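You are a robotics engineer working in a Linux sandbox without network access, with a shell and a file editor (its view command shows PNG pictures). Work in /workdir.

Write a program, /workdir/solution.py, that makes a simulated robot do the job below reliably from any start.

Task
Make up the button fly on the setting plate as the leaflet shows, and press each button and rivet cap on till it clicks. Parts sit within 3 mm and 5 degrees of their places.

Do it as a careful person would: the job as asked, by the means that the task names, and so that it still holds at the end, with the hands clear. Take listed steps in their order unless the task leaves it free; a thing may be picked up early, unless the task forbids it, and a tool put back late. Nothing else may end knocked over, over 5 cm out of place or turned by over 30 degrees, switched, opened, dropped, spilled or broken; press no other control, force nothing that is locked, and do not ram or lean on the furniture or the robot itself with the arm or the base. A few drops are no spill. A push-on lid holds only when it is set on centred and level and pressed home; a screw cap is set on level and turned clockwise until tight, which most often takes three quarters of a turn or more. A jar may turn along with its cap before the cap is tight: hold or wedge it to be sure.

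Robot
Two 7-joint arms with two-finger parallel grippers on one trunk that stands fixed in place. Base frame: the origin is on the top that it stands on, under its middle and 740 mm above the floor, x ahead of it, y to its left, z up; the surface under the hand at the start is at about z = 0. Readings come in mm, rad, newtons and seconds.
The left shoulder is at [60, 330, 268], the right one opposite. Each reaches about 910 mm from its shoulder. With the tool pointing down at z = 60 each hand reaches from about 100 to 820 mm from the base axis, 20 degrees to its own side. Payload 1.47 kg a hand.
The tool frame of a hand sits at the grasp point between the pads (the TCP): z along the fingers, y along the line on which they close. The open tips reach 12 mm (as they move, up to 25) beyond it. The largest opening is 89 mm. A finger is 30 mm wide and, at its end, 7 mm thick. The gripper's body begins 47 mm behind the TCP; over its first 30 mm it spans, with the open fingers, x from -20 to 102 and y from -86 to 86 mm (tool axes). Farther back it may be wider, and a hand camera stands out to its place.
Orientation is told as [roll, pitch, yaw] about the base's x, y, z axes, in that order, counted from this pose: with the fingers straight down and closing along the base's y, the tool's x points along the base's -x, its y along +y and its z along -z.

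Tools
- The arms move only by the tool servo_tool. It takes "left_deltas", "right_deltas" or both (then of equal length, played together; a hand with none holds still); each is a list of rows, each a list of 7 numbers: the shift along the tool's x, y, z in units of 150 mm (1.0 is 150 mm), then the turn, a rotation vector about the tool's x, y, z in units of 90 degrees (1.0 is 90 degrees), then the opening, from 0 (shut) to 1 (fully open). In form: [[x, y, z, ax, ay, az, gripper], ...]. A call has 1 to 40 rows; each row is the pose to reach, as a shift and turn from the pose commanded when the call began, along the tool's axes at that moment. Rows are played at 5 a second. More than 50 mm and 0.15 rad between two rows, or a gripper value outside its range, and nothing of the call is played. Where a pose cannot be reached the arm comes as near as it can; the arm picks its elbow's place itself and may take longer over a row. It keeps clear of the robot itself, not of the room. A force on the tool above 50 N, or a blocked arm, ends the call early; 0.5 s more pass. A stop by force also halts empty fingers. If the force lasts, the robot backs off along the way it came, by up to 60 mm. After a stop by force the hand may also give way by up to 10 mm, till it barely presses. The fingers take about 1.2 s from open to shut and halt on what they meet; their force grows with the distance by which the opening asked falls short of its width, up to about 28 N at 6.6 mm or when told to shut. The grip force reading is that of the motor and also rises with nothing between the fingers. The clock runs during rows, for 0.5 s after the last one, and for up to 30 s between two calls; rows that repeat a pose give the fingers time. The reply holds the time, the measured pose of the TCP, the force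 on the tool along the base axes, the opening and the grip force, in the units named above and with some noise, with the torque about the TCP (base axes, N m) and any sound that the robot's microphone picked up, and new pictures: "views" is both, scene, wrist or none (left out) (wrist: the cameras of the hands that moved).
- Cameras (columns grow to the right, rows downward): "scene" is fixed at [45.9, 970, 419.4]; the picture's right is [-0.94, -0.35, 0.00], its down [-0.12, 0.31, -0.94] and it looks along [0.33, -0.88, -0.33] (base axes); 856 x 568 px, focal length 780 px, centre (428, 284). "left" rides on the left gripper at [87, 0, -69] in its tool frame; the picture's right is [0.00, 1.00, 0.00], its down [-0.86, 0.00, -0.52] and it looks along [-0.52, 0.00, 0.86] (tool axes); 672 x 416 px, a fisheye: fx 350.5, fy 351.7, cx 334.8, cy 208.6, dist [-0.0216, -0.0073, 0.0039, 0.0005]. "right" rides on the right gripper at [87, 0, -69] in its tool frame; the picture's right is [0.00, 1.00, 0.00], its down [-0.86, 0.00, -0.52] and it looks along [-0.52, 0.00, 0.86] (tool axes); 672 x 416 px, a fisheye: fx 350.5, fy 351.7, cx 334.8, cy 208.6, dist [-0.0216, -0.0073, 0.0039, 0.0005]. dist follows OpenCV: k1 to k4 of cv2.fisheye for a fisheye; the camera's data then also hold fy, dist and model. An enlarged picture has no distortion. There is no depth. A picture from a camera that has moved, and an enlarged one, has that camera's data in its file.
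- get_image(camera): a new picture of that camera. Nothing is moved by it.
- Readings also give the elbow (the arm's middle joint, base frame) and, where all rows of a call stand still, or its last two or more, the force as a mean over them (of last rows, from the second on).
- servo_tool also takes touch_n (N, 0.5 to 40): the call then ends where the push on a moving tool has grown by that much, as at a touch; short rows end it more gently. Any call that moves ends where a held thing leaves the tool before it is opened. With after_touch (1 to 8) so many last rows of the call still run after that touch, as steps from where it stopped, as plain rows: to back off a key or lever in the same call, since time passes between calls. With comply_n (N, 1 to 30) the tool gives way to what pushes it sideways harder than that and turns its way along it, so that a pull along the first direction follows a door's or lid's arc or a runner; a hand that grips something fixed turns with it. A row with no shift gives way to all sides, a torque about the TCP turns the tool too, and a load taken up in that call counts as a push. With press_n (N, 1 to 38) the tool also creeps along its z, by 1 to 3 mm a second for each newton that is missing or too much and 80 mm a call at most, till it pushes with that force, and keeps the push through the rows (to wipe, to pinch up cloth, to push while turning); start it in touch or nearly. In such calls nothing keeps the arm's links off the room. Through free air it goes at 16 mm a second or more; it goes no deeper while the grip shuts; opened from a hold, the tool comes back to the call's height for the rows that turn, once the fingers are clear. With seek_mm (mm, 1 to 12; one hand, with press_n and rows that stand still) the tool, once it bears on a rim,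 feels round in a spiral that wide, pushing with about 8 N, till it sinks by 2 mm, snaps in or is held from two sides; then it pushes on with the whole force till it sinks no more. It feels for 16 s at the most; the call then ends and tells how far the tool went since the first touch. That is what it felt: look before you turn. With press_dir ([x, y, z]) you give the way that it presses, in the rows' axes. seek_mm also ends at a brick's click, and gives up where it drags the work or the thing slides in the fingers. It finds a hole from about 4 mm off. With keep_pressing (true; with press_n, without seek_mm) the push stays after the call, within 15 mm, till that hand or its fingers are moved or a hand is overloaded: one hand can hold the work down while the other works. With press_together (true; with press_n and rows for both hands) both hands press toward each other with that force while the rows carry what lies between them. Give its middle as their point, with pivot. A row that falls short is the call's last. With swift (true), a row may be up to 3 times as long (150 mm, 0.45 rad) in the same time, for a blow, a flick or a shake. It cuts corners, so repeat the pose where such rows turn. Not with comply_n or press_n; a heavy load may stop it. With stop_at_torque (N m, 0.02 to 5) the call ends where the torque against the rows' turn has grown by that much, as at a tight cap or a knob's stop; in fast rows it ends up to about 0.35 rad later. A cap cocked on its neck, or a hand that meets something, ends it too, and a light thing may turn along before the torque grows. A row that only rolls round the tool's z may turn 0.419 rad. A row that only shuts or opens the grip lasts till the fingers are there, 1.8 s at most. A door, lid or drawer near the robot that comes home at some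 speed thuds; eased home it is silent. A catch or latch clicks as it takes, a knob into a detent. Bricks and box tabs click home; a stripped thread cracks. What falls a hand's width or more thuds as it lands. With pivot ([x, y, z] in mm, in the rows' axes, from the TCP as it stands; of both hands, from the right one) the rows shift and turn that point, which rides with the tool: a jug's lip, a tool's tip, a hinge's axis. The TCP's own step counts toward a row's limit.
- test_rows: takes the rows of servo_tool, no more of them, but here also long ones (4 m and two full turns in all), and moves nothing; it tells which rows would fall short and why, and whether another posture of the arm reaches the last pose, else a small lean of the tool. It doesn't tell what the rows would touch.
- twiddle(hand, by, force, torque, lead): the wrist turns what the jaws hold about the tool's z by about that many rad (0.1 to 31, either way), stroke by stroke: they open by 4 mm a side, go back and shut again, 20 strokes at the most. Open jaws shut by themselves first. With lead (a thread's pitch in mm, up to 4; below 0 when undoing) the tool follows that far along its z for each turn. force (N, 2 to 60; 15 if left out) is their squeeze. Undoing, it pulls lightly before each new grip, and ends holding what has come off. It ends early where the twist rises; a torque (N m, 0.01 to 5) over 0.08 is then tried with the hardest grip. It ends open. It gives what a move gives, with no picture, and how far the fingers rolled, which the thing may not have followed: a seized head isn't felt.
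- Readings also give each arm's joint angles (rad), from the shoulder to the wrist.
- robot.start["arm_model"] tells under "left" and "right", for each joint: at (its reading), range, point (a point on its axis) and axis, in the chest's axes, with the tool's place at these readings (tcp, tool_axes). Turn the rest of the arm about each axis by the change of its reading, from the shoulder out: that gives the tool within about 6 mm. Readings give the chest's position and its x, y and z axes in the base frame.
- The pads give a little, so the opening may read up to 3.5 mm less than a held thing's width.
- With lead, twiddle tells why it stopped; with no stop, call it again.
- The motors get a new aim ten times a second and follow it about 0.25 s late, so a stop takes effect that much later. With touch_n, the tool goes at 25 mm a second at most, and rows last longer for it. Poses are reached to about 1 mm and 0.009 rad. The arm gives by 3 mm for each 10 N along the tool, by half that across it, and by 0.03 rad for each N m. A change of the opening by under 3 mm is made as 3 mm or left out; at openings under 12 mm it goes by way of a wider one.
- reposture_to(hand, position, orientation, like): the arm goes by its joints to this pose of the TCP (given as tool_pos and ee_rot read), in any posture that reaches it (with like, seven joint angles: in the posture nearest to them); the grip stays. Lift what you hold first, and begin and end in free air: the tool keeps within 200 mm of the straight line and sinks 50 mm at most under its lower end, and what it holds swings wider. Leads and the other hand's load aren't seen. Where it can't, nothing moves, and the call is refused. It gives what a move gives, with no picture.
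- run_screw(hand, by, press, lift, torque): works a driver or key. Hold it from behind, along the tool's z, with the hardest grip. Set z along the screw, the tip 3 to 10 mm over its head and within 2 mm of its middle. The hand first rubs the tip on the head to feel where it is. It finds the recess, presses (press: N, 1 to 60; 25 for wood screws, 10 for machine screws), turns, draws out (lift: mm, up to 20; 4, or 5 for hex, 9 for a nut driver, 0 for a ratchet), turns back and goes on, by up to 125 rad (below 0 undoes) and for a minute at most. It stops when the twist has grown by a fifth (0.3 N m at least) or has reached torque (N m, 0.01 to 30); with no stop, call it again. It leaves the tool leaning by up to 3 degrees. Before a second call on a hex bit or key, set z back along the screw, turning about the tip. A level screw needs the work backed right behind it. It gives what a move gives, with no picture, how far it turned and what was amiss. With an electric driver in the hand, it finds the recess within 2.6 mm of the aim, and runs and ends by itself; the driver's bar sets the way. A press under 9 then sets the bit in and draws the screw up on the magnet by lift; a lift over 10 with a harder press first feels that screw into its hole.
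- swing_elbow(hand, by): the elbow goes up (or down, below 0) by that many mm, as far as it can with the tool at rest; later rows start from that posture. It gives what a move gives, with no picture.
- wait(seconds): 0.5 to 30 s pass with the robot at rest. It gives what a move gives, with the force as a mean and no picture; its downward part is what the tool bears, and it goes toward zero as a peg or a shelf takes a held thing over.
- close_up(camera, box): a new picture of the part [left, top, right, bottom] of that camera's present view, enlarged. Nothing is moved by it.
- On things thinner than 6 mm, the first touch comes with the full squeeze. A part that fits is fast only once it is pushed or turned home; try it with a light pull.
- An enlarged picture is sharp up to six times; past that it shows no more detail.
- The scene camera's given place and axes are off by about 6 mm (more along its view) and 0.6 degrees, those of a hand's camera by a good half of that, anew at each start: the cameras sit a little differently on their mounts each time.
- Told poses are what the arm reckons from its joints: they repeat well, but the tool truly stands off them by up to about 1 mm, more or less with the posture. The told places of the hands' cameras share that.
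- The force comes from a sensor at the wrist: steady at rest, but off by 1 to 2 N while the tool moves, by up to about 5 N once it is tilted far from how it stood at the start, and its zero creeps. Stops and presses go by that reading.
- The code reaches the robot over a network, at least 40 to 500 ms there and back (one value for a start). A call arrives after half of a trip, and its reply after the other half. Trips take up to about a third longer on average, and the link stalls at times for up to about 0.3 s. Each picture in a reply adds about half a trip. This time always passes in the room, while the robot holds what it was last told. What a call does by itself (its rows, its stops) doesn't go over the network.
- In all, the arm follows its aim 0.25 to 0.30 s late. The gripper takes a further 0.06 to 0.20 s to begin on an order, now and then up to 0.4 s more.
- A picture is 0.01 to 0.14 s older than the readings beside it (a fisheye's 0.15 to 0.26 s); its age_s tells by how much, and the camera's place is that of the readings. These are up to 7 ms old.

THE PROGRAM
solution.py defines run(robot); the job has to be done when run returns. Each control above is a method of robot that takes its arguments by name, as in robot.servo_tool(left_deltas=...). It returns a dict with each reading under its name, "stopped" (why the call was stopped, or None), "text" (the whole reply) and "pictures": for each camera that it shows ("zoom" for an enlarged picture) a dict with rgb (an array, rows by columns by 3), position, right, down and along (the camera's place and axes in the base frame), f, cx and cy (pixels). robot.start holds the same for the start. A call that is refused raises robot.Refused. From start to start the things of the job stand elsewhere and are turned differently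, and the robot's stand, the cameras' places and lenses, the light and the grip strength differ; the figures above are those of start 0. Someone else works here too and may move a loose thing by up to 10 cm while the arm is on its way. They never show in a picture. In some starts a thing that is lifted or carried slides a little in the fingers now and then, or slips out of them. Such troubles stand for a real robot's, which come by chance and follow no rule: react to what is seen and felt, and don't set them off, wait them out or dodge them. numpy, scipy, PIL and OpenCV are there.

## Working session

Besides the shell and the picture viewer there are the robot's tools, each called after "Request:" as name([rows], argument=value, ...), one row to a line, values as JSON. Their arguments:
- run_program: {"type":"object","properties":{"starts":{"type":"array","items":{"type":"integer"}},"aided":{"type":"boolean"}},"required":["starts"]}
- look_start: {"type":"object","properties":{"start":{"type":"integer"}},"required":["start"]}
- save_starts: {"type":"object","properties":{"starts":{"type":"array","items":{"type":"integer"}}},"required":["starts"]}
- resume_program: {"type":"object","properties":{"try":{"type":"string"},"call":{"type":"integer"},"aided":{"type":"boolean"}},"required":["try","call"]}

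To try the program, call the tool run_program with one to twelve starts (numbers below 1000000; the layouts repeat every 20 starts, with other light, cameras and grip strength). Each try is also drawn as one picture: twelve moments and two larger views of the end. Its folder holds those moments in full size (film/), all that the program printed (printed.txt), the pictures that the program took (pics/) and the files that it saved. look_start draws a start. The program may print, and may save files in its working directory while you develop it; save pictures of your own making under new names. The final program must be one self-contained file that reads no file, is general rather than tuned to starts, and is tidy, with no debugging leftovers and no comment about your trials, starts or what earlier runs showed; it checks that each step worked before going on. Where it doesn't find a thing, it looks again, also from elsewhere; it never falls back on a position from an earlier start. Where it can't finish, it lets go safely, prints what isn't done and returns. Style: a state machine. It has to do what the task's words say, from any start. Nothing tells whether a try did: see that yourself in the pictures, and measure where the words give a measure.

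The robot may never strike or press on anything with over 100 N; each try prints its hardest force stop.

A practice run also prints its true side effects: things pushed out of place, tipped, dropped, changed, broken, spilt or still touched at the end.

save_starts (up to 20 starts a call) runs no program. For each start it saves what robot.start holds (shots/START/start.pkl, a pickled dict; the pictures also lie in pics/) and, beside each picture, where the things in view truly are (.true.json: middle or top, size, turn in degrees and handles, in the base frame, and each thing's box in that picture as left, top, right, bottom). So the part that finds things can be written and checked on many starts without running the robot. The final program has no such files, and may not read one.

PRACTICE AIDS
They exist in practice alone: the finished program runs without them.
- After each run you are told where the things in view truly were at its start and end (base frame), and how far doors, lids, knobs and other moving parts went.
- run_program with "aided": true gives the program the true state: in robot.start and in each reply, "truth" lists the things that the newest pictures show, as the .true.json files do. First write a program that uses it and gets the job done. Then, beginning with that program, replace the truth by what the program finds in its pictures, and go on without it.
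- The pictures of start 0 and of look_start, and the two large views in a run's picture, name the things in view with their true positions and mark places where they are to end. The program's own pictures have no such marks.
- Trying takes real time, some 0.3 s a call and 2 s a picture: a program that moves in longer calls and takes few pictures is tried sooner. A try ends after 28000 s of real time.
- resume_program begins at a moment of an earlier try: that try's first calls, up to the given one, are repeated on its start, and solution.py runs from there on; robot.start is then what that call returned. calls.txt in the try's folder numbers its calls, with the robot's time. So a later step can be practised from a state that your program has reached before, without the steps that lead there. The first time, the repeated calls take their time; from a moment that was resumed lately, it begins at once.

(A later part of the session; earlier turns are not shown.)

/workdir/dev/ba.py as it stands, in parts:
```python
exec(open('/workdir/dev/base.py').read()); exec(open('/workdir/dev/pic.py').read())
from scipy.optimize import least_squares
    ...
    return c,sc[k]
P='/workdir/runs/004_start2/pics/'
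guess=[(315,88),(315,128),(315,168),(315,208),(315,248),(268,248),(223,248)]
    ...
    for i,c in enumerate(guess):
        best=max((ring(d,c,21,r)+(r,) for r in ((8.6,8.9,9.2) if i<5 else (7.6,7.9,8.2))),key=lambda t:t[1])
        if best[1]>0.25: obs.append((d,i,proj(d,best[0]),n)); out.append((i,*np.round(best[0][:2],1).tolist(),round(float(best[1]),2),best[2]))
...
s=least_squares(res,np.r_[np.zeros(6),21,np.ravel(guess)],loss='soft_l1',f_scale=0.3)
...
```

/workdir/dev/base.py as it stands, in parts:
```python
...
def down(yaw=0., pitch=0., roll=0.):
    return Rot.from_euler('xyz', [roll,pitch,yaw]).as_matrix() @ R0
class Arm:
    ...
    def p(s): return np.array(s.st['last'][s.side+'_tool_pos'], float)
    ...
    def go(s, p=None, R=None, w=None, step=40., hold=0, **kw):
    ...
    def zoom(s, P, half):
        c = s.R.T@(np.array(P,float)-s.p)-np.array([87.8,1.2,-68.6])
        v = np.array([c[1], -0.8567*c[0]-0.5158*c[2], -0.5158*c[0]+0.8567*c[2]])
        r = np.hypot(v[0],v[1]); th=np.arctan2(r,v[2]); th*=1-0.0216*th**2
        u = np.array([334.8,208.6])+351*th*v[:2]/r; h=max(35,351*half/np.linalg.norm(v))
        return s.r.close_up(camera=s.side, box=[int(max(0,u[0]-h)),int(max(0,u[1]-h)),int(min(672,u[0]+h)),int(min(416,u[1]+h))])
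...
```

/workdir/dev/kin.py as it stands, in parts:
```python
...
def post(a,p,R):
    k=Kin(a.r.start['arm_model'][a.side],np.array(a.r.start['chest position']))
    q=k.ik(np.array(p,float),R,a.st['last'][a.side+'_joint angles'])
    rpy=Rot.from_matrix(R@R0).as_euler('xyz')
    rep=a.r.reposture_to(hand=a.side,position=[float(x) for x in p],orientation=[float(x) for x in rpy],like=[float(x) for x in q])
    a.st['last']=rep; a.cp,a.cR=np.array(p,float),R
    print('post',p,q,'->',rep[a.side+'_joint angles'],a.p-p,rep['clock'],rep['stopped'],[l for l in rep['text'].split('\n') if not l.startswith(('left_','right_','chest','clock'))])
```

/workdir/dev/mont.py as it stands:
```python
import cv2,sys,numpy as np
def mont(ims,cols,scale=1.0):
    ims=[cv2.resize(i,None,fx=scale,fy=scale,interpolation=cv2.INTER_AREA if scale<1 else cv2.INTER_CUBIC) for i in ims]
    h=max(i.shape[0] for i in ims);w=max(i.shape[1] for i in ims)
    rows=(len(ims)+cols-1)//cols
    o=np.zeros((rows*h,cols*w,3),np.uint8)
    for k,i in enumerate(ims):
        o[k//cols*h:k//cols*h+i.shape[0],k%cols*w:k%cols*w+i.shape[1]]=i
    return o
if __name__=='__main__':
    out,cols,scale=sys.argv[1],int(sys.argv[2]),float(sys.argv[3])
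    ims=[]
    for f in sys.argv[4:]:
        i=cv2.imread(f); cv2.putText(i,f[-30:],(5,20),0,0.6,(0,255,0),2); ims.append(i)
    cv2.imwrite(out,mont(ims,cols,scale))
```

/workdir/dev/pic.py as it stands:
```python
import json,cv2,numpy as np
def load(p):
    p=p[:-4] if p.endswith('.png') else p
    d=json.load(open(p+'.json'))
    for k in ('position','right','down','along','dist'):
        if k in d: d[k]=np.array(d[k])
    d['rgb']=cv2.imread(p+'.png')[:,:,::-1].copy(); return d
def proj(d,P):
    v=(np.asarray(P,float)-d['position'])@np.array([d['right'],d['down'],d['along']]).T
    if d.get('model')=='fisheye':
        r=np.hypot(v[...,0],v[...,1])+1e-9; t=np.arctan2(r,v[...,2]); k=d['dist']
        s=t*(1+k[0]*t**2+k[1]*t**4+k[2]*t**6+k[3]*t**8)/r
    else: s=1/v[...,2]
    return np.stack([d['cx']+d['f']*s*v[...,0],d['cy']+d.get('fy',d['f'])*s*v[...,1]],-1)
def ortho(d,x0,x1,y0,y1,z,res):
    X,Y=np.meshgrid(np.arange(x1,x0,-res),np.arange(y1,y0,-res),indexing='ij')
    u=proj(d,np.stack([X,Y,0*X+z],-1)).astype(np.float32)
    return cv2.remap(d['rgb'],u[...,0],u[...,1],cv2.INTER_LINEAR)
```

View /workdir/dev/m2.png

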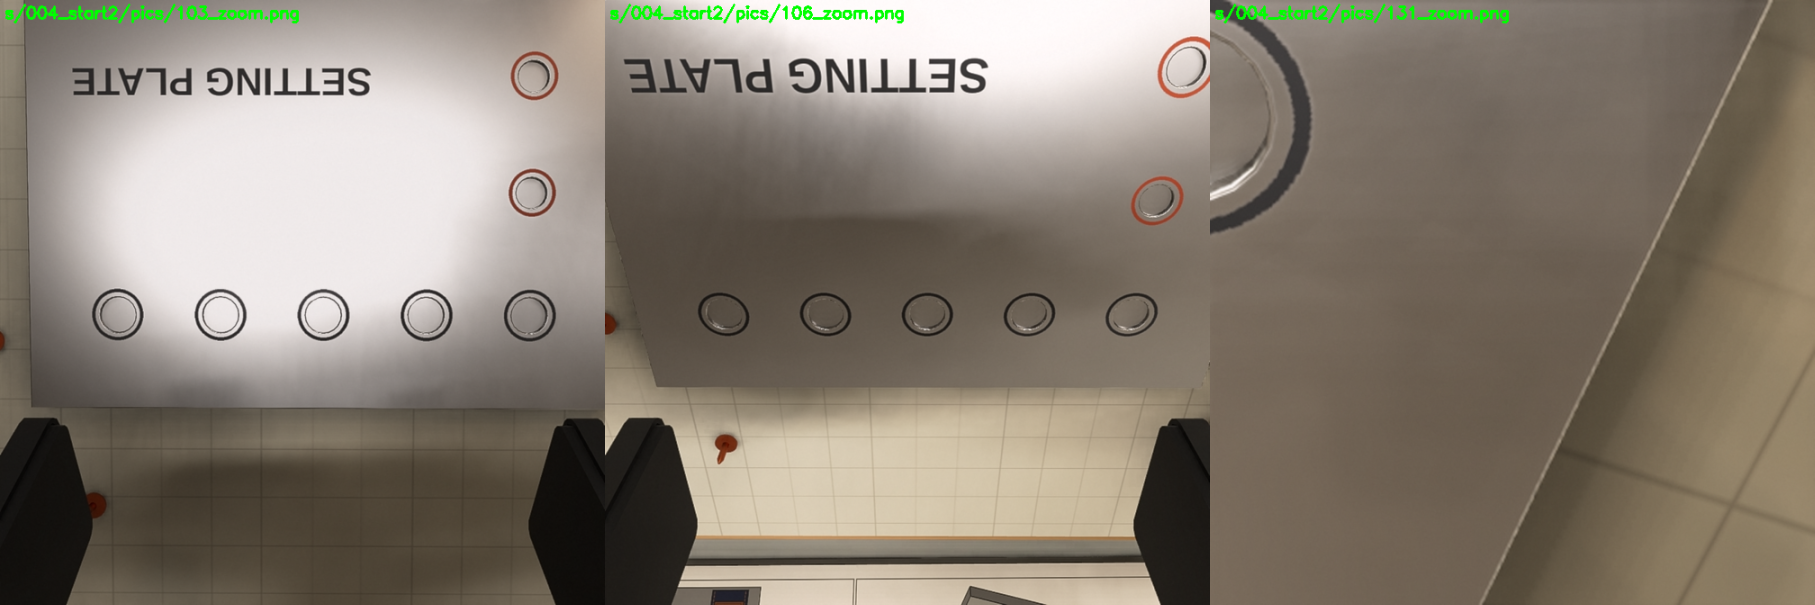

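```bash
cd /workdir; sed -i 's/^guess=.*/guess=[(316,81.5),(316,117.5),(316,153.5),(316,189.5),(316,225.5),(273,226),(232,226)]/; s/(8.6,8.9,9.2)/(8.2,8.4,8.6)/; s/(7.6,7.9,8.2)/(7.3,7.5,7.7)/' dev/ba.py; cat >> dev/ba.py <<'E'
pickle.dump(s.x,open('/workdir/dev/cal4.pkl','wb'))
def fix(d,x=s.x):
    C=np.array([d['right'],d['down'],d['along']]).T; e=dict(d); e['position']=d['position']+C@x[:3]
    e['right'],e['down'],e['along']=(C@Rot.from_rotvec(x[3:6]).as_matrix()).T; return e
X=s.x[7:].reshape(-1,2); o=[]
for n,i in ((103,2),(103,5),(106,2),(106,5)):
    c=X[i]; o.append(ortho(fix(load(P+'%03d_zoom'%n)),c[0]-10,c[0]+10,c[1]-10,c[1]+10,s.x[6],0.05))
cv2.imwrite('/workdir/dev/m1.png',np.hstack([a[:400,:400] for a in o])[:,:,::-1])
E
python3 dev/ba.py | cut -c1-220
```

```text
103 [(0, 316.1, 81.8, 1.0, 8.6), (1, 316.1, 119.3, 1.0, 8.6), (2, 316.2, 156.8, 1.0, 8.6), (3, 316.2, 194.3, 1.0, 8.6), (4, 316.3, 232.0, 1.0, 8.6), (5, 272.0, 231.9, 1.0, 7.7), (6, 230.4, 232.0, 1.0, 7.7)]
106 [(0, 316.5, 81.6, 1.0, 8.6), (1, 316.6, 119.2, 1.0, 8.6), (2, 316.7, 156.9, 1.0, 8.6), (3, 316.8, 194.5, 1.0, 8.6), (4, 316.9, 232.3, 1.0, 8.6), (5, 272.2, 232.2, 0.71, 7.7)]
108 [(0, 315.3, 81.6, 1.0, 8.6), (1, 315.3, 119.4, 1.0, 8.6), (2, 315.3, 157.0, 0.99, 8.6), (3, 315.3, 194.7, 0.94, 8.6), (4, 315.3, 232.4, 0.89, 8.6), (5, 270.8, 232.3, 0.54, 7.7)]
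110 [(0, 317.0, 81.1, 1.0, 8.6), (1, 317.0, 118.6, 1.0, 8.6), (2, 317.0, 156.1, 1.0, 8.6), (3, 317.1, 193.6, 0.98, 8.6), (4, 317.2, 231.2, 0.98, 8.6), (5, 272.7, 231.0, 1.0, 7.7)]
113 [(0, 317.5, 80.1, 1.0, 8.6), (1, 317.5, 117.6, 1.0, 8.6), (2, 317.5, 155.1, 1.0, 8.6), (3, 317.5, 192.4, 1.0, 8.6), (4, 317.5, 229.9, 1.0, 8.6), (5, 273.2, 230.1, 0.99, 7.7), (6, 231.8, 229.9, 1.0, 7.7)]
115 [(0, 315.7, 78.5, 1.0, 8.6), (1, 315.7, 116.5, 1.0, 8.6), (2, 315.8, 153.9, 1.0, 8.6), (3, 315.8, 191.1, 1.0, 8.6), (4, 315.8, 228.7, 1.0, 8.6), (5, 271.6, 228.7, 1.0, 7.7), (6, 230.4, 228.6, 0.44, 7.7)]
117 [(0, 318.2, 79.7, 1.0, 8.6), (1, 318.3, 117.4, 1.0, 8.6), (2, 318.3, 155.1, 1.0, 8.6), (3, 318.3, 192.8, 1.0, 8.6), (4, 318.3, 230.6, 1.0, 8.6), (5, 273.7, 230.4, 1.0, 7.7), (6, 232.2, 230.4, 1.0, 7.7)]
120 [(0, 316.2, 81.9, 1.0, 8.6), (1, 316.3, 119.5, 1.0, 8.6), (2, 316.3, 157.0, 1.0, 8.6), (3, 316.3, 194.5, 1.0, 8.6), (4, 316.4, 232.1, 1.0, 8.6), (5, 272.0, 232.2, 0.99, 7.7), (6, 230.6, 232.3, 0.76, 7.7)]
122 [(0, 316.0, 81.5, 1.0, 8.6), (1, 316.1, 119.2, 1.0, 8.6), (2, 316.1, 156.9, 1.0, 8.6), (3, 316.1, 194.7, 1.0, 8.6), (4, 316.2, 232.4, 0.91, 8.6), (5, 271.7, 232.4, 0.59, 7.7), (6, 230.1, 232.4, 0.87, 7.7)]
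124 [(0, 315.7, 81.8, 1.0, 8.6), (1, 315.8, 119.6, 1.0, 8.6), (2, 315.8, 157.4, 1.0, 8.6), (3, 315.8, 195.1, 0.99, 8.6), (4, 315.9, 232.7, 0.84, 8.6), (5, 271.3, 232.7, 0.94, 7.7)]
[-0.247 -0.179 -3.297  0.001 -0.006 -0.    21.252] [ 0.039 -0.325 -0.027]
[[315.978  79.205]
 [316.028 117.42 ]
 [316.073 155.443]
 [316.086 193.42 ]
 [316.123 231.458]
 [271.193 231.472]
 [229.23  231.459]]
103 [0.05  0.142] [0.04  0.038]
106 [-0.025 -0.108] [0.112 0.054]
108 [-0.139 -0.104] [0.02  0.035]
110 [0.24 0.14] [0.054 0.054]
113 [-0.032  0.058] [0.048 0.147]
115 [-0.037 -0.038] [0.1   0.042]
117 [-0.132  0.025] [0.087 0.067]
120 [-0.157 -0.018] [0.059 0.043]
122 [ 0.099 -0.032] [0.05  0.015]
124 [ 0.213 -0.053] [0.075 0.028]
```

View /workdir/dev/m1.png

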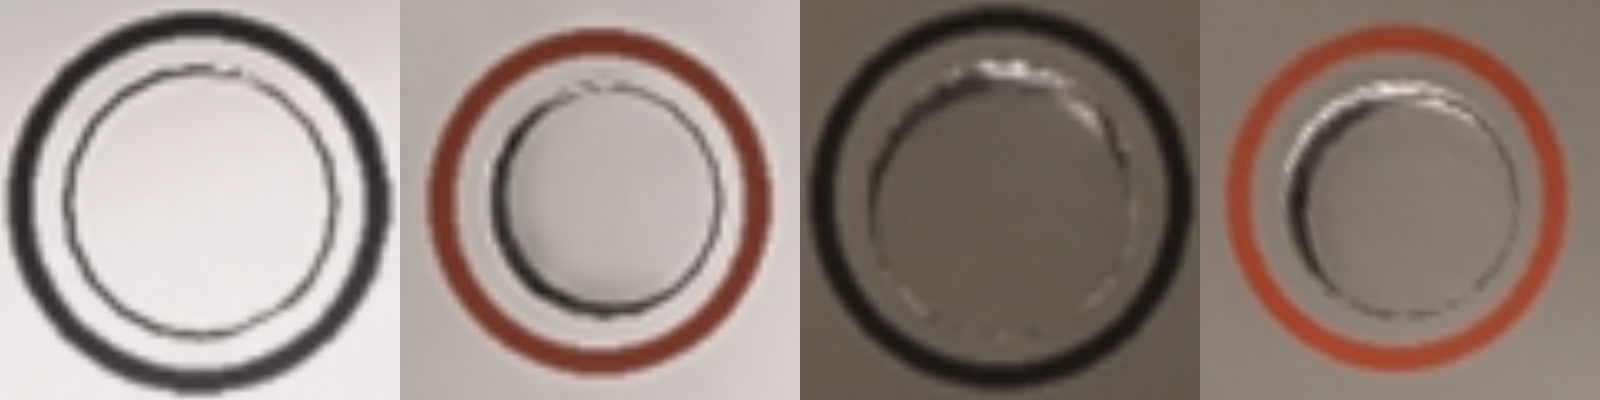

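```bash
cd /workdir
cat > dev/prof.py <<'E'
exec(open('/workdir/dev/base.py').read()); exec(open('/workdir/dev/pic.py').read())
from scipy.optimize import least_squares
from scipy.ndimage import map_coordinates, gaussian_filter
import sys; sys.path.insert(0,'/workdir/dev'); from mont import mont
cal=pickle.load(open('/workdir/dev/cal4.pkl','rb'))
def fix(d,x=cal):
    C=np.array([d['right'],d['down'],d['along']]).T; e=dict(d); e['position']=d['position']+C@x[:3]
    e['right'],e['down'],e['along']=(C@Rot.from_rotvec(x[3:6]).as_matrix()).T; return e
P='/workdir/runs/004_start2/pics/'
def contour(pieces,pos,ax,d):
    u=np.cross(ax,[1,.3,.1]);u/=np.linalg.norm(u);v=np.cross(ax,u); a=np.linspace(0,2*np.pi,96,endpoint=False)
    e=np.cos(a)[:,None]*u+np.sin(a)[:,None]*v
    return [cv2.convexHull(proj(d,np.vstack([pos+h*ax+r*e for h,r in pc])).astype(np.float32)) for pc in pieces]
def edge(d,kind,c):
    im=gaussian_filter(d['rgb'].astype(float),(1,1,0))+8
    if kind=='steel': m=(im[...,0]/im[...,2]<1.2)&(im[...,1]<125)
    elif kind=='brass': m=(im[...,1]/im[...,2]>2.0)
    else: m=im[...,0]/im[...,1]>1.6
    n,l,st,ce=cv2.connectedComponentsWithStats(cv2.morphologyEx(m.astype(np.uint8),cv2.MORPH_CLOSE,np.ones((3,3))))
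    k=min((k for k in range(1,n) if st[k,4]>1500),key=lambda k:np.linalg.norm(ce[k]-proj(d,c)))
    return max(cv2.findContours((l==k).astype(np.uint8),0,1)[0],key=len)[::4,0].astype(float)
out=[]
def fit(kind,mk,p0,cases):
    ds=[[fix(load(P+'%03d_zoom'%n)) for n in ns] for _,_,ns in cases]
    es=[[edge(d,kind,np.array(c[0])+4*np.array(c[1])) for d in dd] for c,dd in zip(cases,ds)]
    def res(x):
        r=[];j=len(p0)
        for c,dd,ee in zip(cases,ds,es):
            pos=c[0]+x[j:j+3]; j+=3
            for d,e in zip(dd,ee):
                H=contour(mk(x[:len(p0)]),pos+x[j:j+3],np.array(c[1],float),d); r+=list(x[j:j+3]*3); j+=3
                r+=[max(cv2.pointPolygonTest(h,tuple(q),True) for h in H)-.5 for q in e]
        return np.r_[r,(x[:len(p0)]-p0)*1]
    x0=np.r_[p0,np.zeros(sum(3+3*len(c[2]) for c in cases))]
    def jac(x): r=res(x); return np.array([(res(x+.01*np.eye(len(x))[i])-r)/.01 for i in range(len(x))]).T
    s=least_squares(res,x0,jac,loss='soft_l1',max_nfev=25); x=s.x; print(kind,[np.round(p,2).tolist() for p in mk(x[:len(p0)])])
    j=len(p0)
    for c,dd in zip(cases,ds):
        pos=c[0]+x[j:j+3]; j+=3; print('  ',pos)
        for d in dd:
            im=d['rgb'].copy(); cv2.polylines(im,[(h*16).astype(np.int32) for h in contour(mk(x[:len(p0)]),pos+x[j:j+3],np.array(c[1],float),d)],True,(0,255,0),1,16,4); j+=3
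            u=proj(d,pos+5*np.array(c[1])); out.append(cv2.getRectSubPix(im,(300,300),tuple(u))[:,:,::-1])
pin=lambda p:[[(0,p[0]),(p[1],p[0])],[(p[1],p[2]),(p[3],p[2]),(p[4],p[5])]]
fit('steel',pin,[6,1.5,1.5,9.5,12,.3],[([326,-147,9],[0,0,1],[72,75,77])])
fit('copper',pin,[5,1.5,1.5,11.5,14,.3],[([326,25,9],[0,0,1],[86,89,91])])
fit('brass',lambda p:[[(0,p[0]),(p[1],p[0])],[(p[1],p[0]),(p[2],p[3]),(p[4],p[3]),(p[5],p[6])]],[4.75,5.5,7.3,9.5,10,10.5,8.7],[([324,-98,9],[0,0,1],[65,68,70]),([138,-56,10.5],[0,0,-1],[95,97,100])])
fit('copper',lambda p:[[(0,p[0]),(p[1],p[7])],[(p[1],p[7]),(p[2],p[3]),(p[4],p[3]),(p[5],p[6])]],[5.8,3.8,4.2,6,6.6,7.2,5.2,5.5],[([361,-171,9],[0,0,1],[79,82,84]),([435,-179.5,6],[0,-1,0],[58])])
cv2.imwrite('/workdir/dev/m1.png',mont(out,6))
E
python3 dev/prof.py
python3 - <<'E'
exec(open('/workdir/dev/pic.py').read())
import sys; sys.path.insert(0,'/workdir/dev'); from mont import mont
o=[]
def grid(im,x1,y1,res,st=10):
    im=im.copy()
    for k in range(0,im.shape[1],int(st/res)): cv2.line(im,(k,0),(k,8),(0,255,0)); 
    for k in range(0,im.shape[0],int(st/res)): cv2.line(im,(0,k),(8,k),(0,255,0))
    return im[:,:,::-1]
o.append(grid(ortho(load('runs/002_start0/pics/012_zoom'),270,430,260,490,27,0.25),430,490,.25))
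o.append(grid(ortho(load('runs/002_start0/pics/025_zoom'),370,450,-90,10,24,0.125),450,10,.125))
cv2.imwrite('dev/m2.png',mont(o,2))
E
```

```text
steel [[[0.0, 5.63], [1.15, 5.63]], [[1.15, 1.2], [8.69, 1.2], [11.84, -0.0]]]
   [ 321.526 -143.866   12.987]
copper [[[0.0, 4.93], [1.39, 4.93]], [[1.39, 1.39], [10.2, 1.39], [12.97, -0.48]]]
   [326.758  26.534  10.133]
brass [[[0.0, 4.49], [5.5, 4.49]], [[5.5, 4.49], [7.17, 9.28], [10.02, 9.28], [10.61, 8.46]]]
   [324.586 -96.584   9.922]
   [139.229 -54.614  12.239]
copper [[[0.0, 5.81], [3.25, 5.26]], [[3.25, 5.26], [3.9, 5.84], [6.36, 5.84], [7.31, 4.73]]]
   [ 362.194 -169.817    9.284]
   [ 435.786 -178.371    6.685]
```

View /workdir/dev/m1.png

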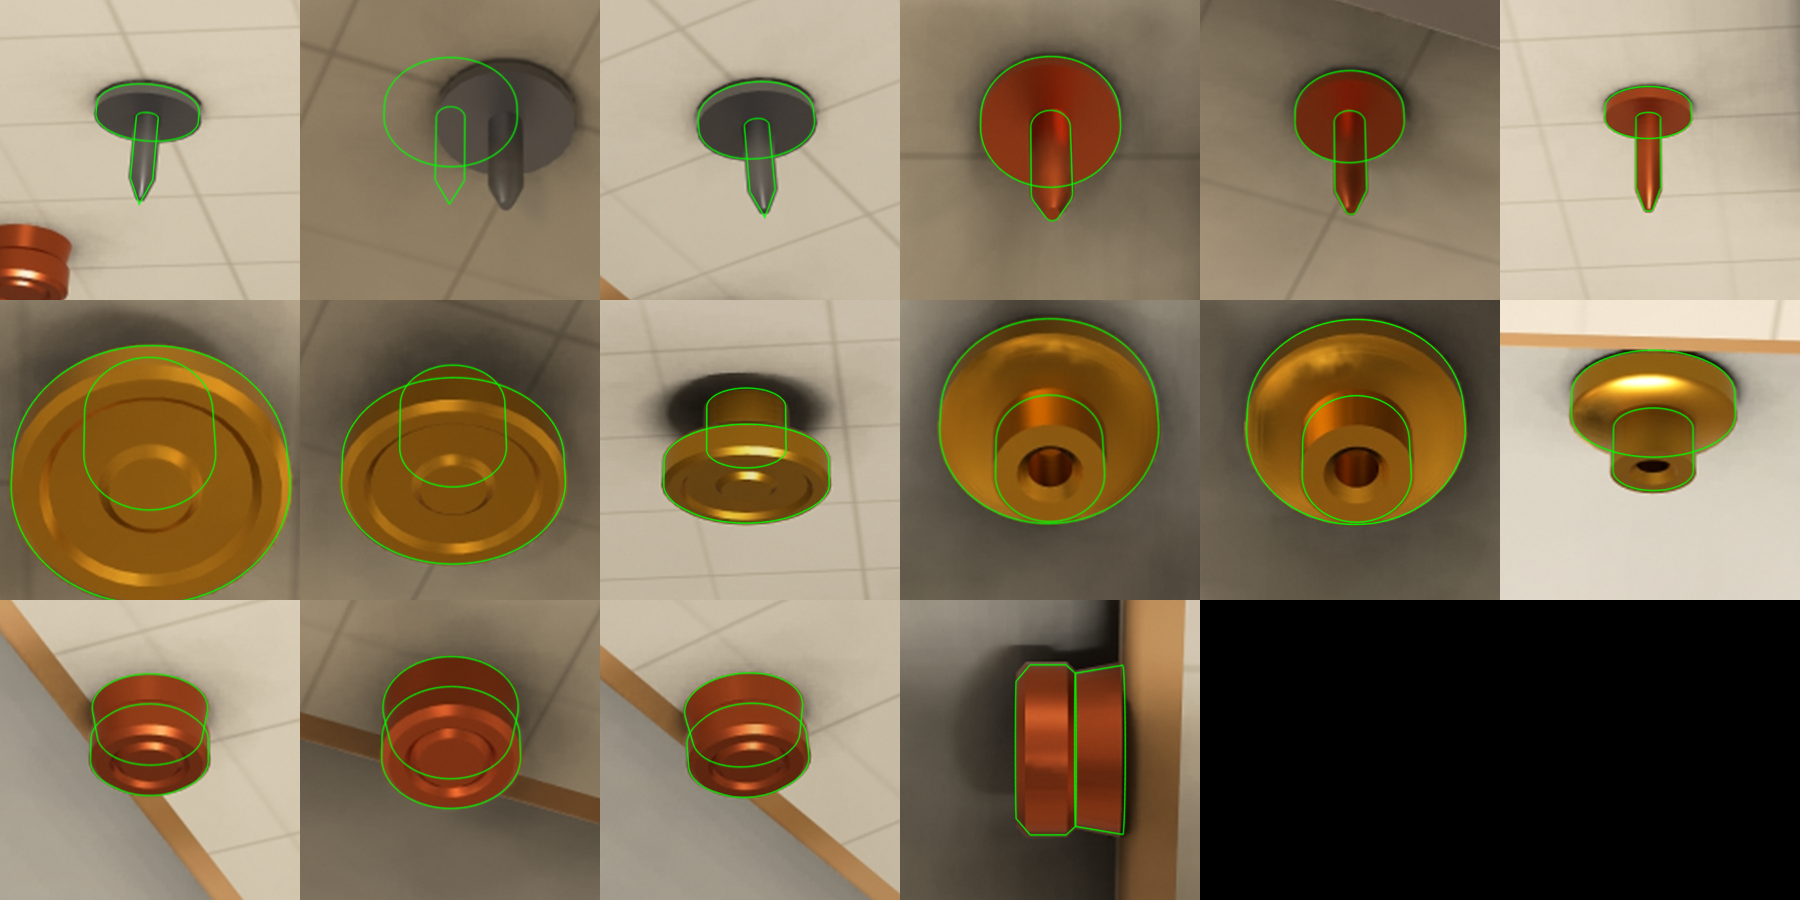

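View /workdir/dev/m2.png

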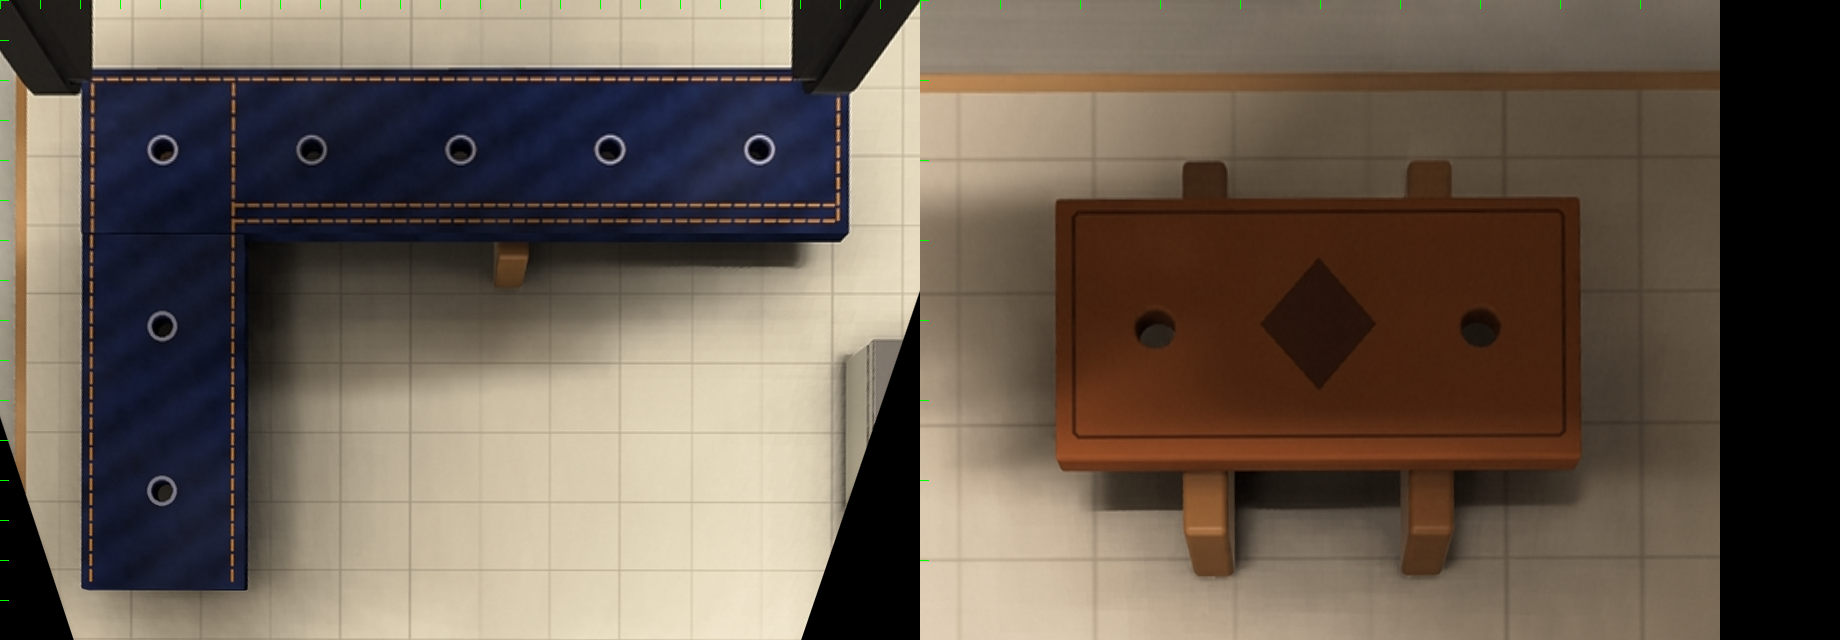

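```bash
cd /workdir
cat dev/base.py dev/kin.py > solution.py; cat >> solution.py <<'E'
def run(robot):
    st={'last':robot.start}
    L=Arm(robot,'left',st); A=Arm(robot,'right',st)
    L.go([330,300,300],down())
    post(L,[380,420,250],down(-np.pi/2))
    post(A,[330,-50,120],down())
    def exact(a,p):
        p=np.array(p,float); a.go(p)
        for i in range(4):
            e=p-a.p
            if np.hypot(*e[:2])<.3: break
            a.go(a.cp+e*0.8)
        print('  exact',a.p-p)
    C=np.array([315.3,230.1])
    for k,(src,dst,err) in enumerate((((195,-5),(0,0),0),((207,-40),(0,-38),1.),((326,-147),(0,-76),2.),((391,64),(-45,0),0),((326,25),(-87,0),.7))):
        print('PART',k)
        ox=9; x,y=src
        A.go([x+ox,y,70],down(),w=16,hold=4); A.go([x+ox,y,37.5],step=5); A.go(w=0); 
        if k==0: A.zoom([x,y,12],20)
        A.go([x+ox,y,75],step=10,hold=2); A.zoom(A.p+[-ox,0,-27],14)
        t=C+dst+[ox,err]; A.go([*t,75]); exact(A,[*t,53]); A.zoom(A.p+[-ox,0,-27],14)
        A.go(A.cp-[0,0,8],step=.5,touch_n=2)
        if A.p[2]>48.7:
            A.go(hold=4,press_n=8,seek_mm=3); A.cp=A.p; print('  now',A.p)
        A.go(w=12); A.go(A.p+[0,0,35],step=8,hold=2); A.zoom([*(C+dst),23],14)
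    A.go([330,-50,100]); A.go([420,-250,100])
    print('DENIM')
    L.go([394.5,393,90],w=62,hold=3,views='wrist'); exact(L,[394.5,393,46]); L.go(w=36); L.go([394.5,393,85],step=8,hold=2,views='wrist')
    t=C+[0,-57]; L.go([*t,85]); exact(L,[*t,60]); robot.get_image(camera='left')
    L.go(L.cp-[0,0,20],step=.8,touch_n=4,views='wrist'); L.go(w=60); L.go([*t,110],step=10,hold=2,views='wrist'); L.go([380,420,250])
    print('PATCH')
    A.go([410,-40,90],w=84,hold=3); exact(A,[410,-40,39]); A.go(w=62); A.go([410,-40,85],step=8,hold=2,views='wrist')
    t=C+[-66,0]; A.go([*t,85],down(-np.pi/2)); exact(A,[*t,57]); A.zoom([*t,38],45)
    A.go(A.cp-[0,0,18],step=.8,touch_n=4); A.go(w=80); A.go([*t,90],step=10,hold=2,views='wrist')
    for k,(src,dst,w,h,err) in enumerate((((260,0),(0,0),19,4,0),((324,-98),(0,-38),19,4,1.2),((451,-130),(0,-76),19,4,0),((361,-171),(-45,0),12,1.8,0))):
        print('BUTTON',k)
        x,y=src
        A.go([x,y,80],down(),w=w+12,hold=4); exact(A,[x,y,34.4+h]); A.go(w=0); A.go([x,y,80],step=10)
        t=C+dst+[0,err]; A.go([*t,80]); exact(A,[*t,62+h]); A.zoom(A.p+[0,0,-27],18)
        A.go(A.cp-[0,0,16],step=.6,touch_n=3)
        if k in (0,1):
            A.go(A.cp-[0,0,20],step=.5,touch_n=36)
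        elif k==3:
            A.go(hold=15,press_n=36); A.cp=A.p; print('  now',A.p)
        else:
            A.go(w=w+10); A.go([*t,70],step=8); A.zoom([*t,30],18); A.go(w=0); A.go([*t,55],step=.6,touch_n=3); A.go(A.cp-[0,0,20],step=.5,touch_n=36)
        A.go(w=w+10); A.go([*t,85],step=8,hold=2); A.zoom([*t,30],18)
    A.go([300,100,150],hold=2,views='both')
E
```

```text
(no output)
```

Request:
run_program(starts=[2], aided=true)

```text
start 2: the program ran to its end; ended at 403 s after 183 calls; force stops 1, the hardest at 50 N; side effects: none; picture: runs/005_start2/film.png
truly, at the start (base frame, mm): button tack middle [195.0, -5.0, 15.0], turned -90.0 degrees; button tack middle [207.0, -40.0, 15.0], turned -90.0 degrees; button tack middle [326.0, -147.0, 15.0], turned 30.0 degrees; button tack middle [193.0, -190.0, 6.0], turned -36.0 degrees; button tack middle [225.0, -190.0, 6.0], turned -66.0 degrees; rivet post middle [391.0, 64.0, 16.0], turned 15.0 degrees; rivet post middle [326.0, 25.0, 16.0], turned -40.0 degrees; denim fly piece middle [349.0, 373.0, 25.0], turned -90.0 degrees; leather patch middle [410.0, -40.0, 23.0], turned 0.0 degrees; jeans button middle [260.0, 0.0, 14.0], turned -90.0 degrees; jeans button middle [171.0, 88.0, 14.0], turned -62.0 degrees; jeans button middle [324.0, -98.0, 14.0], turned 17.0 degrees; jeans button middle [451.0, -130.0, 14.0], turned 52.0 degrees; jeans button middle [138.0, -56.0, 5.0], turned 79.0 degrees; rivet cap middle [435.0, -183.0, 6.0], turned 180.0 degrees; rivet cap middle [361.0, -171.0, 13.0], turned 127.0 degrees
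truly, at the end (base frame, mm): button tack middle [316.0, 231.0, 25.0], turned -102.0 degrees; button tack middle [316.0, 193.0, 25.0], turned -79.0 degrees; button tack middle [193.0, -190.0, 6.0], turned -36.0 degrees; button tack middle [225.0, -190.0, 6.0], turned -66.0 degrees; rivet post middle [271.0, 231.0, 26.0], turned 12.0 degrees; rivet post middle [229.0, 231.0, 26.0], turned -42.0 degrees; denim fly piece middle [271.0, 153.0, 23.0], turned -90.0 degrees; leather patch middle [250.0, 230.0, 26.0], turned -89.0 degrees; jeans button middle [316.0, 231.0, 30.0], turned -90.0 degrees; jeans button middle [171.0, 89.0, 14.0], turned -62.0 degrees; jeans button middle [316.0, 193.0, 30.0], turned 16.0 degrees; jeans button middle [316.0, 156.0, 32.0], turned 53.0 degrees; jeans button middle [138.0, -56.0, 5.0], turned 79.0 degrees; rivet cap middle [435.0, -183.0, 6.0], turned 180.0 degrees; rivet cap middle [271.0, 232.0, 33.0], turned 129.0 degrees; steel setting plate middle [275.0, 156.0, 15.0], turned -90.0 degrees
002 -0.001] F [0.1, 0.1, 0.4] w 23.9 0.0  371.8
    ['stops so far: 1, the hardest at 50 N']
right go [ 361.4 -170.9   37.8] err [ 0.3  -0.08 -1.6 ] [ 0.005 -0.004 -0.001] F [0.1, 0.1, 0.3] w 23.9 0.1  373.0
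    ['stops so far: 1, the hardest at 50 N']
right go [ 360.8 -170.9   37.8] err [ 0.46 -0.18 -1.8 ] [ 0.005 -0.004 -0.001] F [0.2, 0.2, 0.0] w 23.9 0.0  374.3
    ['stops so far: 1, the hardest at 50 N']
right go [ 360.6 -170.8   38. ] err [ 0.8  -0.26 -1.96] [ 0.005 -0.004 -0.001] F [0.1, 0.1, 0.0] w 23.9 0.0  375.4
    ['stops so far: 1, the hardest at 50 N']
right go [ 360.3 -170.8   38.1] err [ 1.12 -0.34 -2.12] [ 0.005 -0.004 -0.001] F [0.1, 0.1, 0.1] w 23.9 0.0  376.7
    ['stops so far: 1, the hardest at 50 N']
  exact [ 0.4 -0.1 -0.2]
right go [ 360.3 -170.8   38.1] err [ 0.42 -0.64 -2.42] [ 0.005 -0.004 -0.001] F [0.0, 0.3, 0.2] w 12.0 28.2  378.5
    ['stops so far: 1, the hardest at 50 N']
right go [ 361. -171.   80.] err [ 0.5  0.1 -1.8] [ 0.005 -0.004  0.001] F [0.2, 0.3, -0.2] w 12.0 28.1  380.6
    ['stops so far: 1, the hardest at 50 N']
right go [270.3 230.1  80. ] err [-0.5 -0.3 -0.5] [ 0.004 -0.004 -0.001] F [0.0, 0.0, -0.2] w 12.0 27.8  383.8
    ['stops so far: 1, the hardest at 50 N']
right go [270.3 230.1  63.8] err [ 0.  -0.1  1.3] [ 0.007 -0.003  0.002] F [-0.1, -0.1, 0.5] w 12.0 27.5  385.0
    ['stops so far: 1, the hardest at 50 N']
  exact [ 0.  -0.1  1.3]
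right go [270.3 230.1  47.8] err [0.  0.3 7.9] [ 0.005 -0.002  0.   ] F [0.3, 0.2, 1.2] w 12.0 27.7 stopped in row 18 (right hand): the force on the tool changed by as mu 390.3
    ['stops so far: 1, the hardest at 50 N']
   at [270.3 230.4  55.7] [0.881, 0.672, 0.398, 1.667, -0.323, 0.862, -1.73]
right go [270.3 230.4  55.7] err [ 1.   2.4 -3.4] [ 0.004 -0.005  0.   ] F [-4.4, -16.4, 37.6] w 12.0 28.0  394.6
    ['stops so far: 1, the hardest at 50 N']
   at [271.3 232.8  52.3] [0.885, 0.684, 0.396, 1.658, -0.332, 0.857, -1.723]
  now [271.3 232.8  52.3]
right go [271.3 232.8  52.3] err [-0.2 -0.1  1.1] [-0.002  0.    -0.002] F [0.1, 0.3, 0.1] w 22.1 0.0  397.1
    ['stops so far: 1, the hardest at 50 N']
right go [270.3 230.1  85. ] err [ -1.   -2.9 -22.2] [-0.003  0.004 -0.002] F [0.2, 0.0, 0.1] w 22.1 0.1  399.5
    ['stops so far: 1, the hardest at 50 N']
   at [269.3 227.2  62.8] [0.867, 0.651, 0.412, 1.682, -0.325, 0.869, -1.726]
right go [300. 100. 150.] err [0.4 0.3 0.3] [0. 0. 0.] F [0.3, 0.2, 0.0] w 22.1 0.0  402.5
    ['stops so far: 1, the hardest at 50 N']
```

```bash
cd /workdir; grep -v "^    \['stops so far" runs/005_start2/printed.txt | grep -E "PART|DENIM|PATCH|BUTTON|stopped|^   at|now|exact|^    \[|w [0-9.]+ (1|2|3)[0-9]\.[0-9] [a-z]" | sed -E 's/(right|left) go //; s/err .* F/F/; s/\((right|left) hand\): the force on the tool changed by as mu//; s/(at \[[^]]*\]) \[.*/\1/; s/  */ /g' | cut -c1-260; P=runs/005_start2/pics; python3 dev/mont.py dev/m1.png 8 0.36 $P/*zoom.png; python3 dev/mont.py dev/m2.png 3 0.9 $(ls $P/*{left,right}.png | grep -v 000_ | head -9)
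```

```text
PART 0
 exact [ 0.1 -0.2 -0.1]
[324.5 230.3 45.3] F [-0.2, 0.1, 0.7] w 2.9 24.6 stopped in row 15 37.0
 at [324.4 230. 47.6]
PART 1
 exact [ 0.3 0.1 -0.1]
[324.7 192.4 44.9] F [0.1, -0.3, 0.8] w 2.9 24.8 stopped in row 9 c 64.9
 at [324.9 192.7 50. ]
[324.9 192.7 50. ] F [-0.5, -0.5, 1.0] w 2.9 24.8 stopped in row 5 (right hand): it sank and bears again, or is held fro 76.6
 ['the right tool went since the first touch: [-1.7, -1.0, -1.7]']
 at [323.3 192.9 48.3]
 now [323.3 192.9 48.3]
PART 2
 exact [-0.1 0.1 0. ]
[323.3 156.4 44.8] F [0.0, -0.3, 0.4] w 2.9 24.5 stopped in row 10 102.9
 at [324.4 156.3 49.2]
[324.4 156.3 49.2] F [0.0, -0.6, 1.1] w 2.9 24.7 stopped in row 5 (right hand): it sank and bears again, or is held fro 116.0
 ['the right tool went since the first touch: [-0.7, -2.6, -3.0]']
 at [324.2 154.8 46. ]
 now [324.2 154.8 46. ]
PART 3
 exact [ 0.1 0. -0.3]
[279.3 229.8 44.4] F [0.2, 0.1, 0.8] w 2.9 24.8 stopped in row 13 139.0
 at [279.6 230. 47.7]
PART 4
 exact [-0.5 -0.1 -0.7]
[237.7 230.5 44.8] F [0.0, 0.1, 0.6] w 2.9 25.3 stopped in row 10 165.9
 at [236.9 230.6 48.5]
DENIM
 exact [0.2 0.9 0. ]
 exact [ 0.5 -0.3 0.3]
[317.2 172. 40.3] F [-0.2, 0.0, 0.9] w 42.1 16.1 stopped in row 10 c 204.2
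 at [315.3 173.7 55.2]
PATCH
 exact [ 0. -0.4 0.2]
 exact [ 0. -0.2 0.3]
[249.3 230.1 39. ] F [0.1, -0.3, 0.7] w 68.1 17.3 stopped in row 18 236.7
 at [248.6 229.6 45.5]
BUTTON 0
 exact [ 0. -0.4 -0.4]
 exact [-0.2 0.1 0.3]
[315.3 230.1 50. ] F [0.2, 0.0, 1.3] w 18.7 27.8 stopped in row 23 265.5
 at [315.4 230.2 55.1]
 ['heard: snap']
 at [317.3 232.3 51. ]
 at [313.7 228.1 68.4]
BUTTON 1
 exact [-0.7 0.6 0. ]
 exact [-0.2 -0.1 0.7]
[315.3 193.3 50. ] F [0.1, -0.1, 1.2] w 18.7 27.9 stopped in row 23 304.6
 at [315.2 193.1 55.6]
 ['heard: snap']
 at [316. 194.5 51.4]
 at [314.4 191.8 68.9]
BUTTON 2
 exact [ 0.1 0. -0.6]
 exact [0. 0.3 0.2]
[315. 153.4 49.9] F [0.0, 0.1, 1.2] w 18.7 27.8 stopped in row 23 343.5
 at [315.8 154. 55.3]
[315.3 154.1 55. ] F [0.0, 0.1, 1.2] w 0.0 22.3 stopped in row 20 354.2
 at [315.3 153.9 61. ]
[315.3 153.9 41. ] F [-0.3, -1.3, 3.3] w 0.0 22.9 stopped in row 33 (right hand): the force on the tool passed its limit 361.7
 at [316.3 158.6 59.5]
BUTTON 3
 exact [ 0.4 -0.1 -0.2]
 exact [ 0. -0.1 1.3]
[270.3 230.1 47.8] F [0.3, 0.2, 1.2] w 12.0 27.7 stopped in row 18 390.3
 at [270.3 230.4 55.7]
 at [271.3 232.8 52.3]
 now [271.3 232.8 52.3]
 at [269.3 227.2 62.8]
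```

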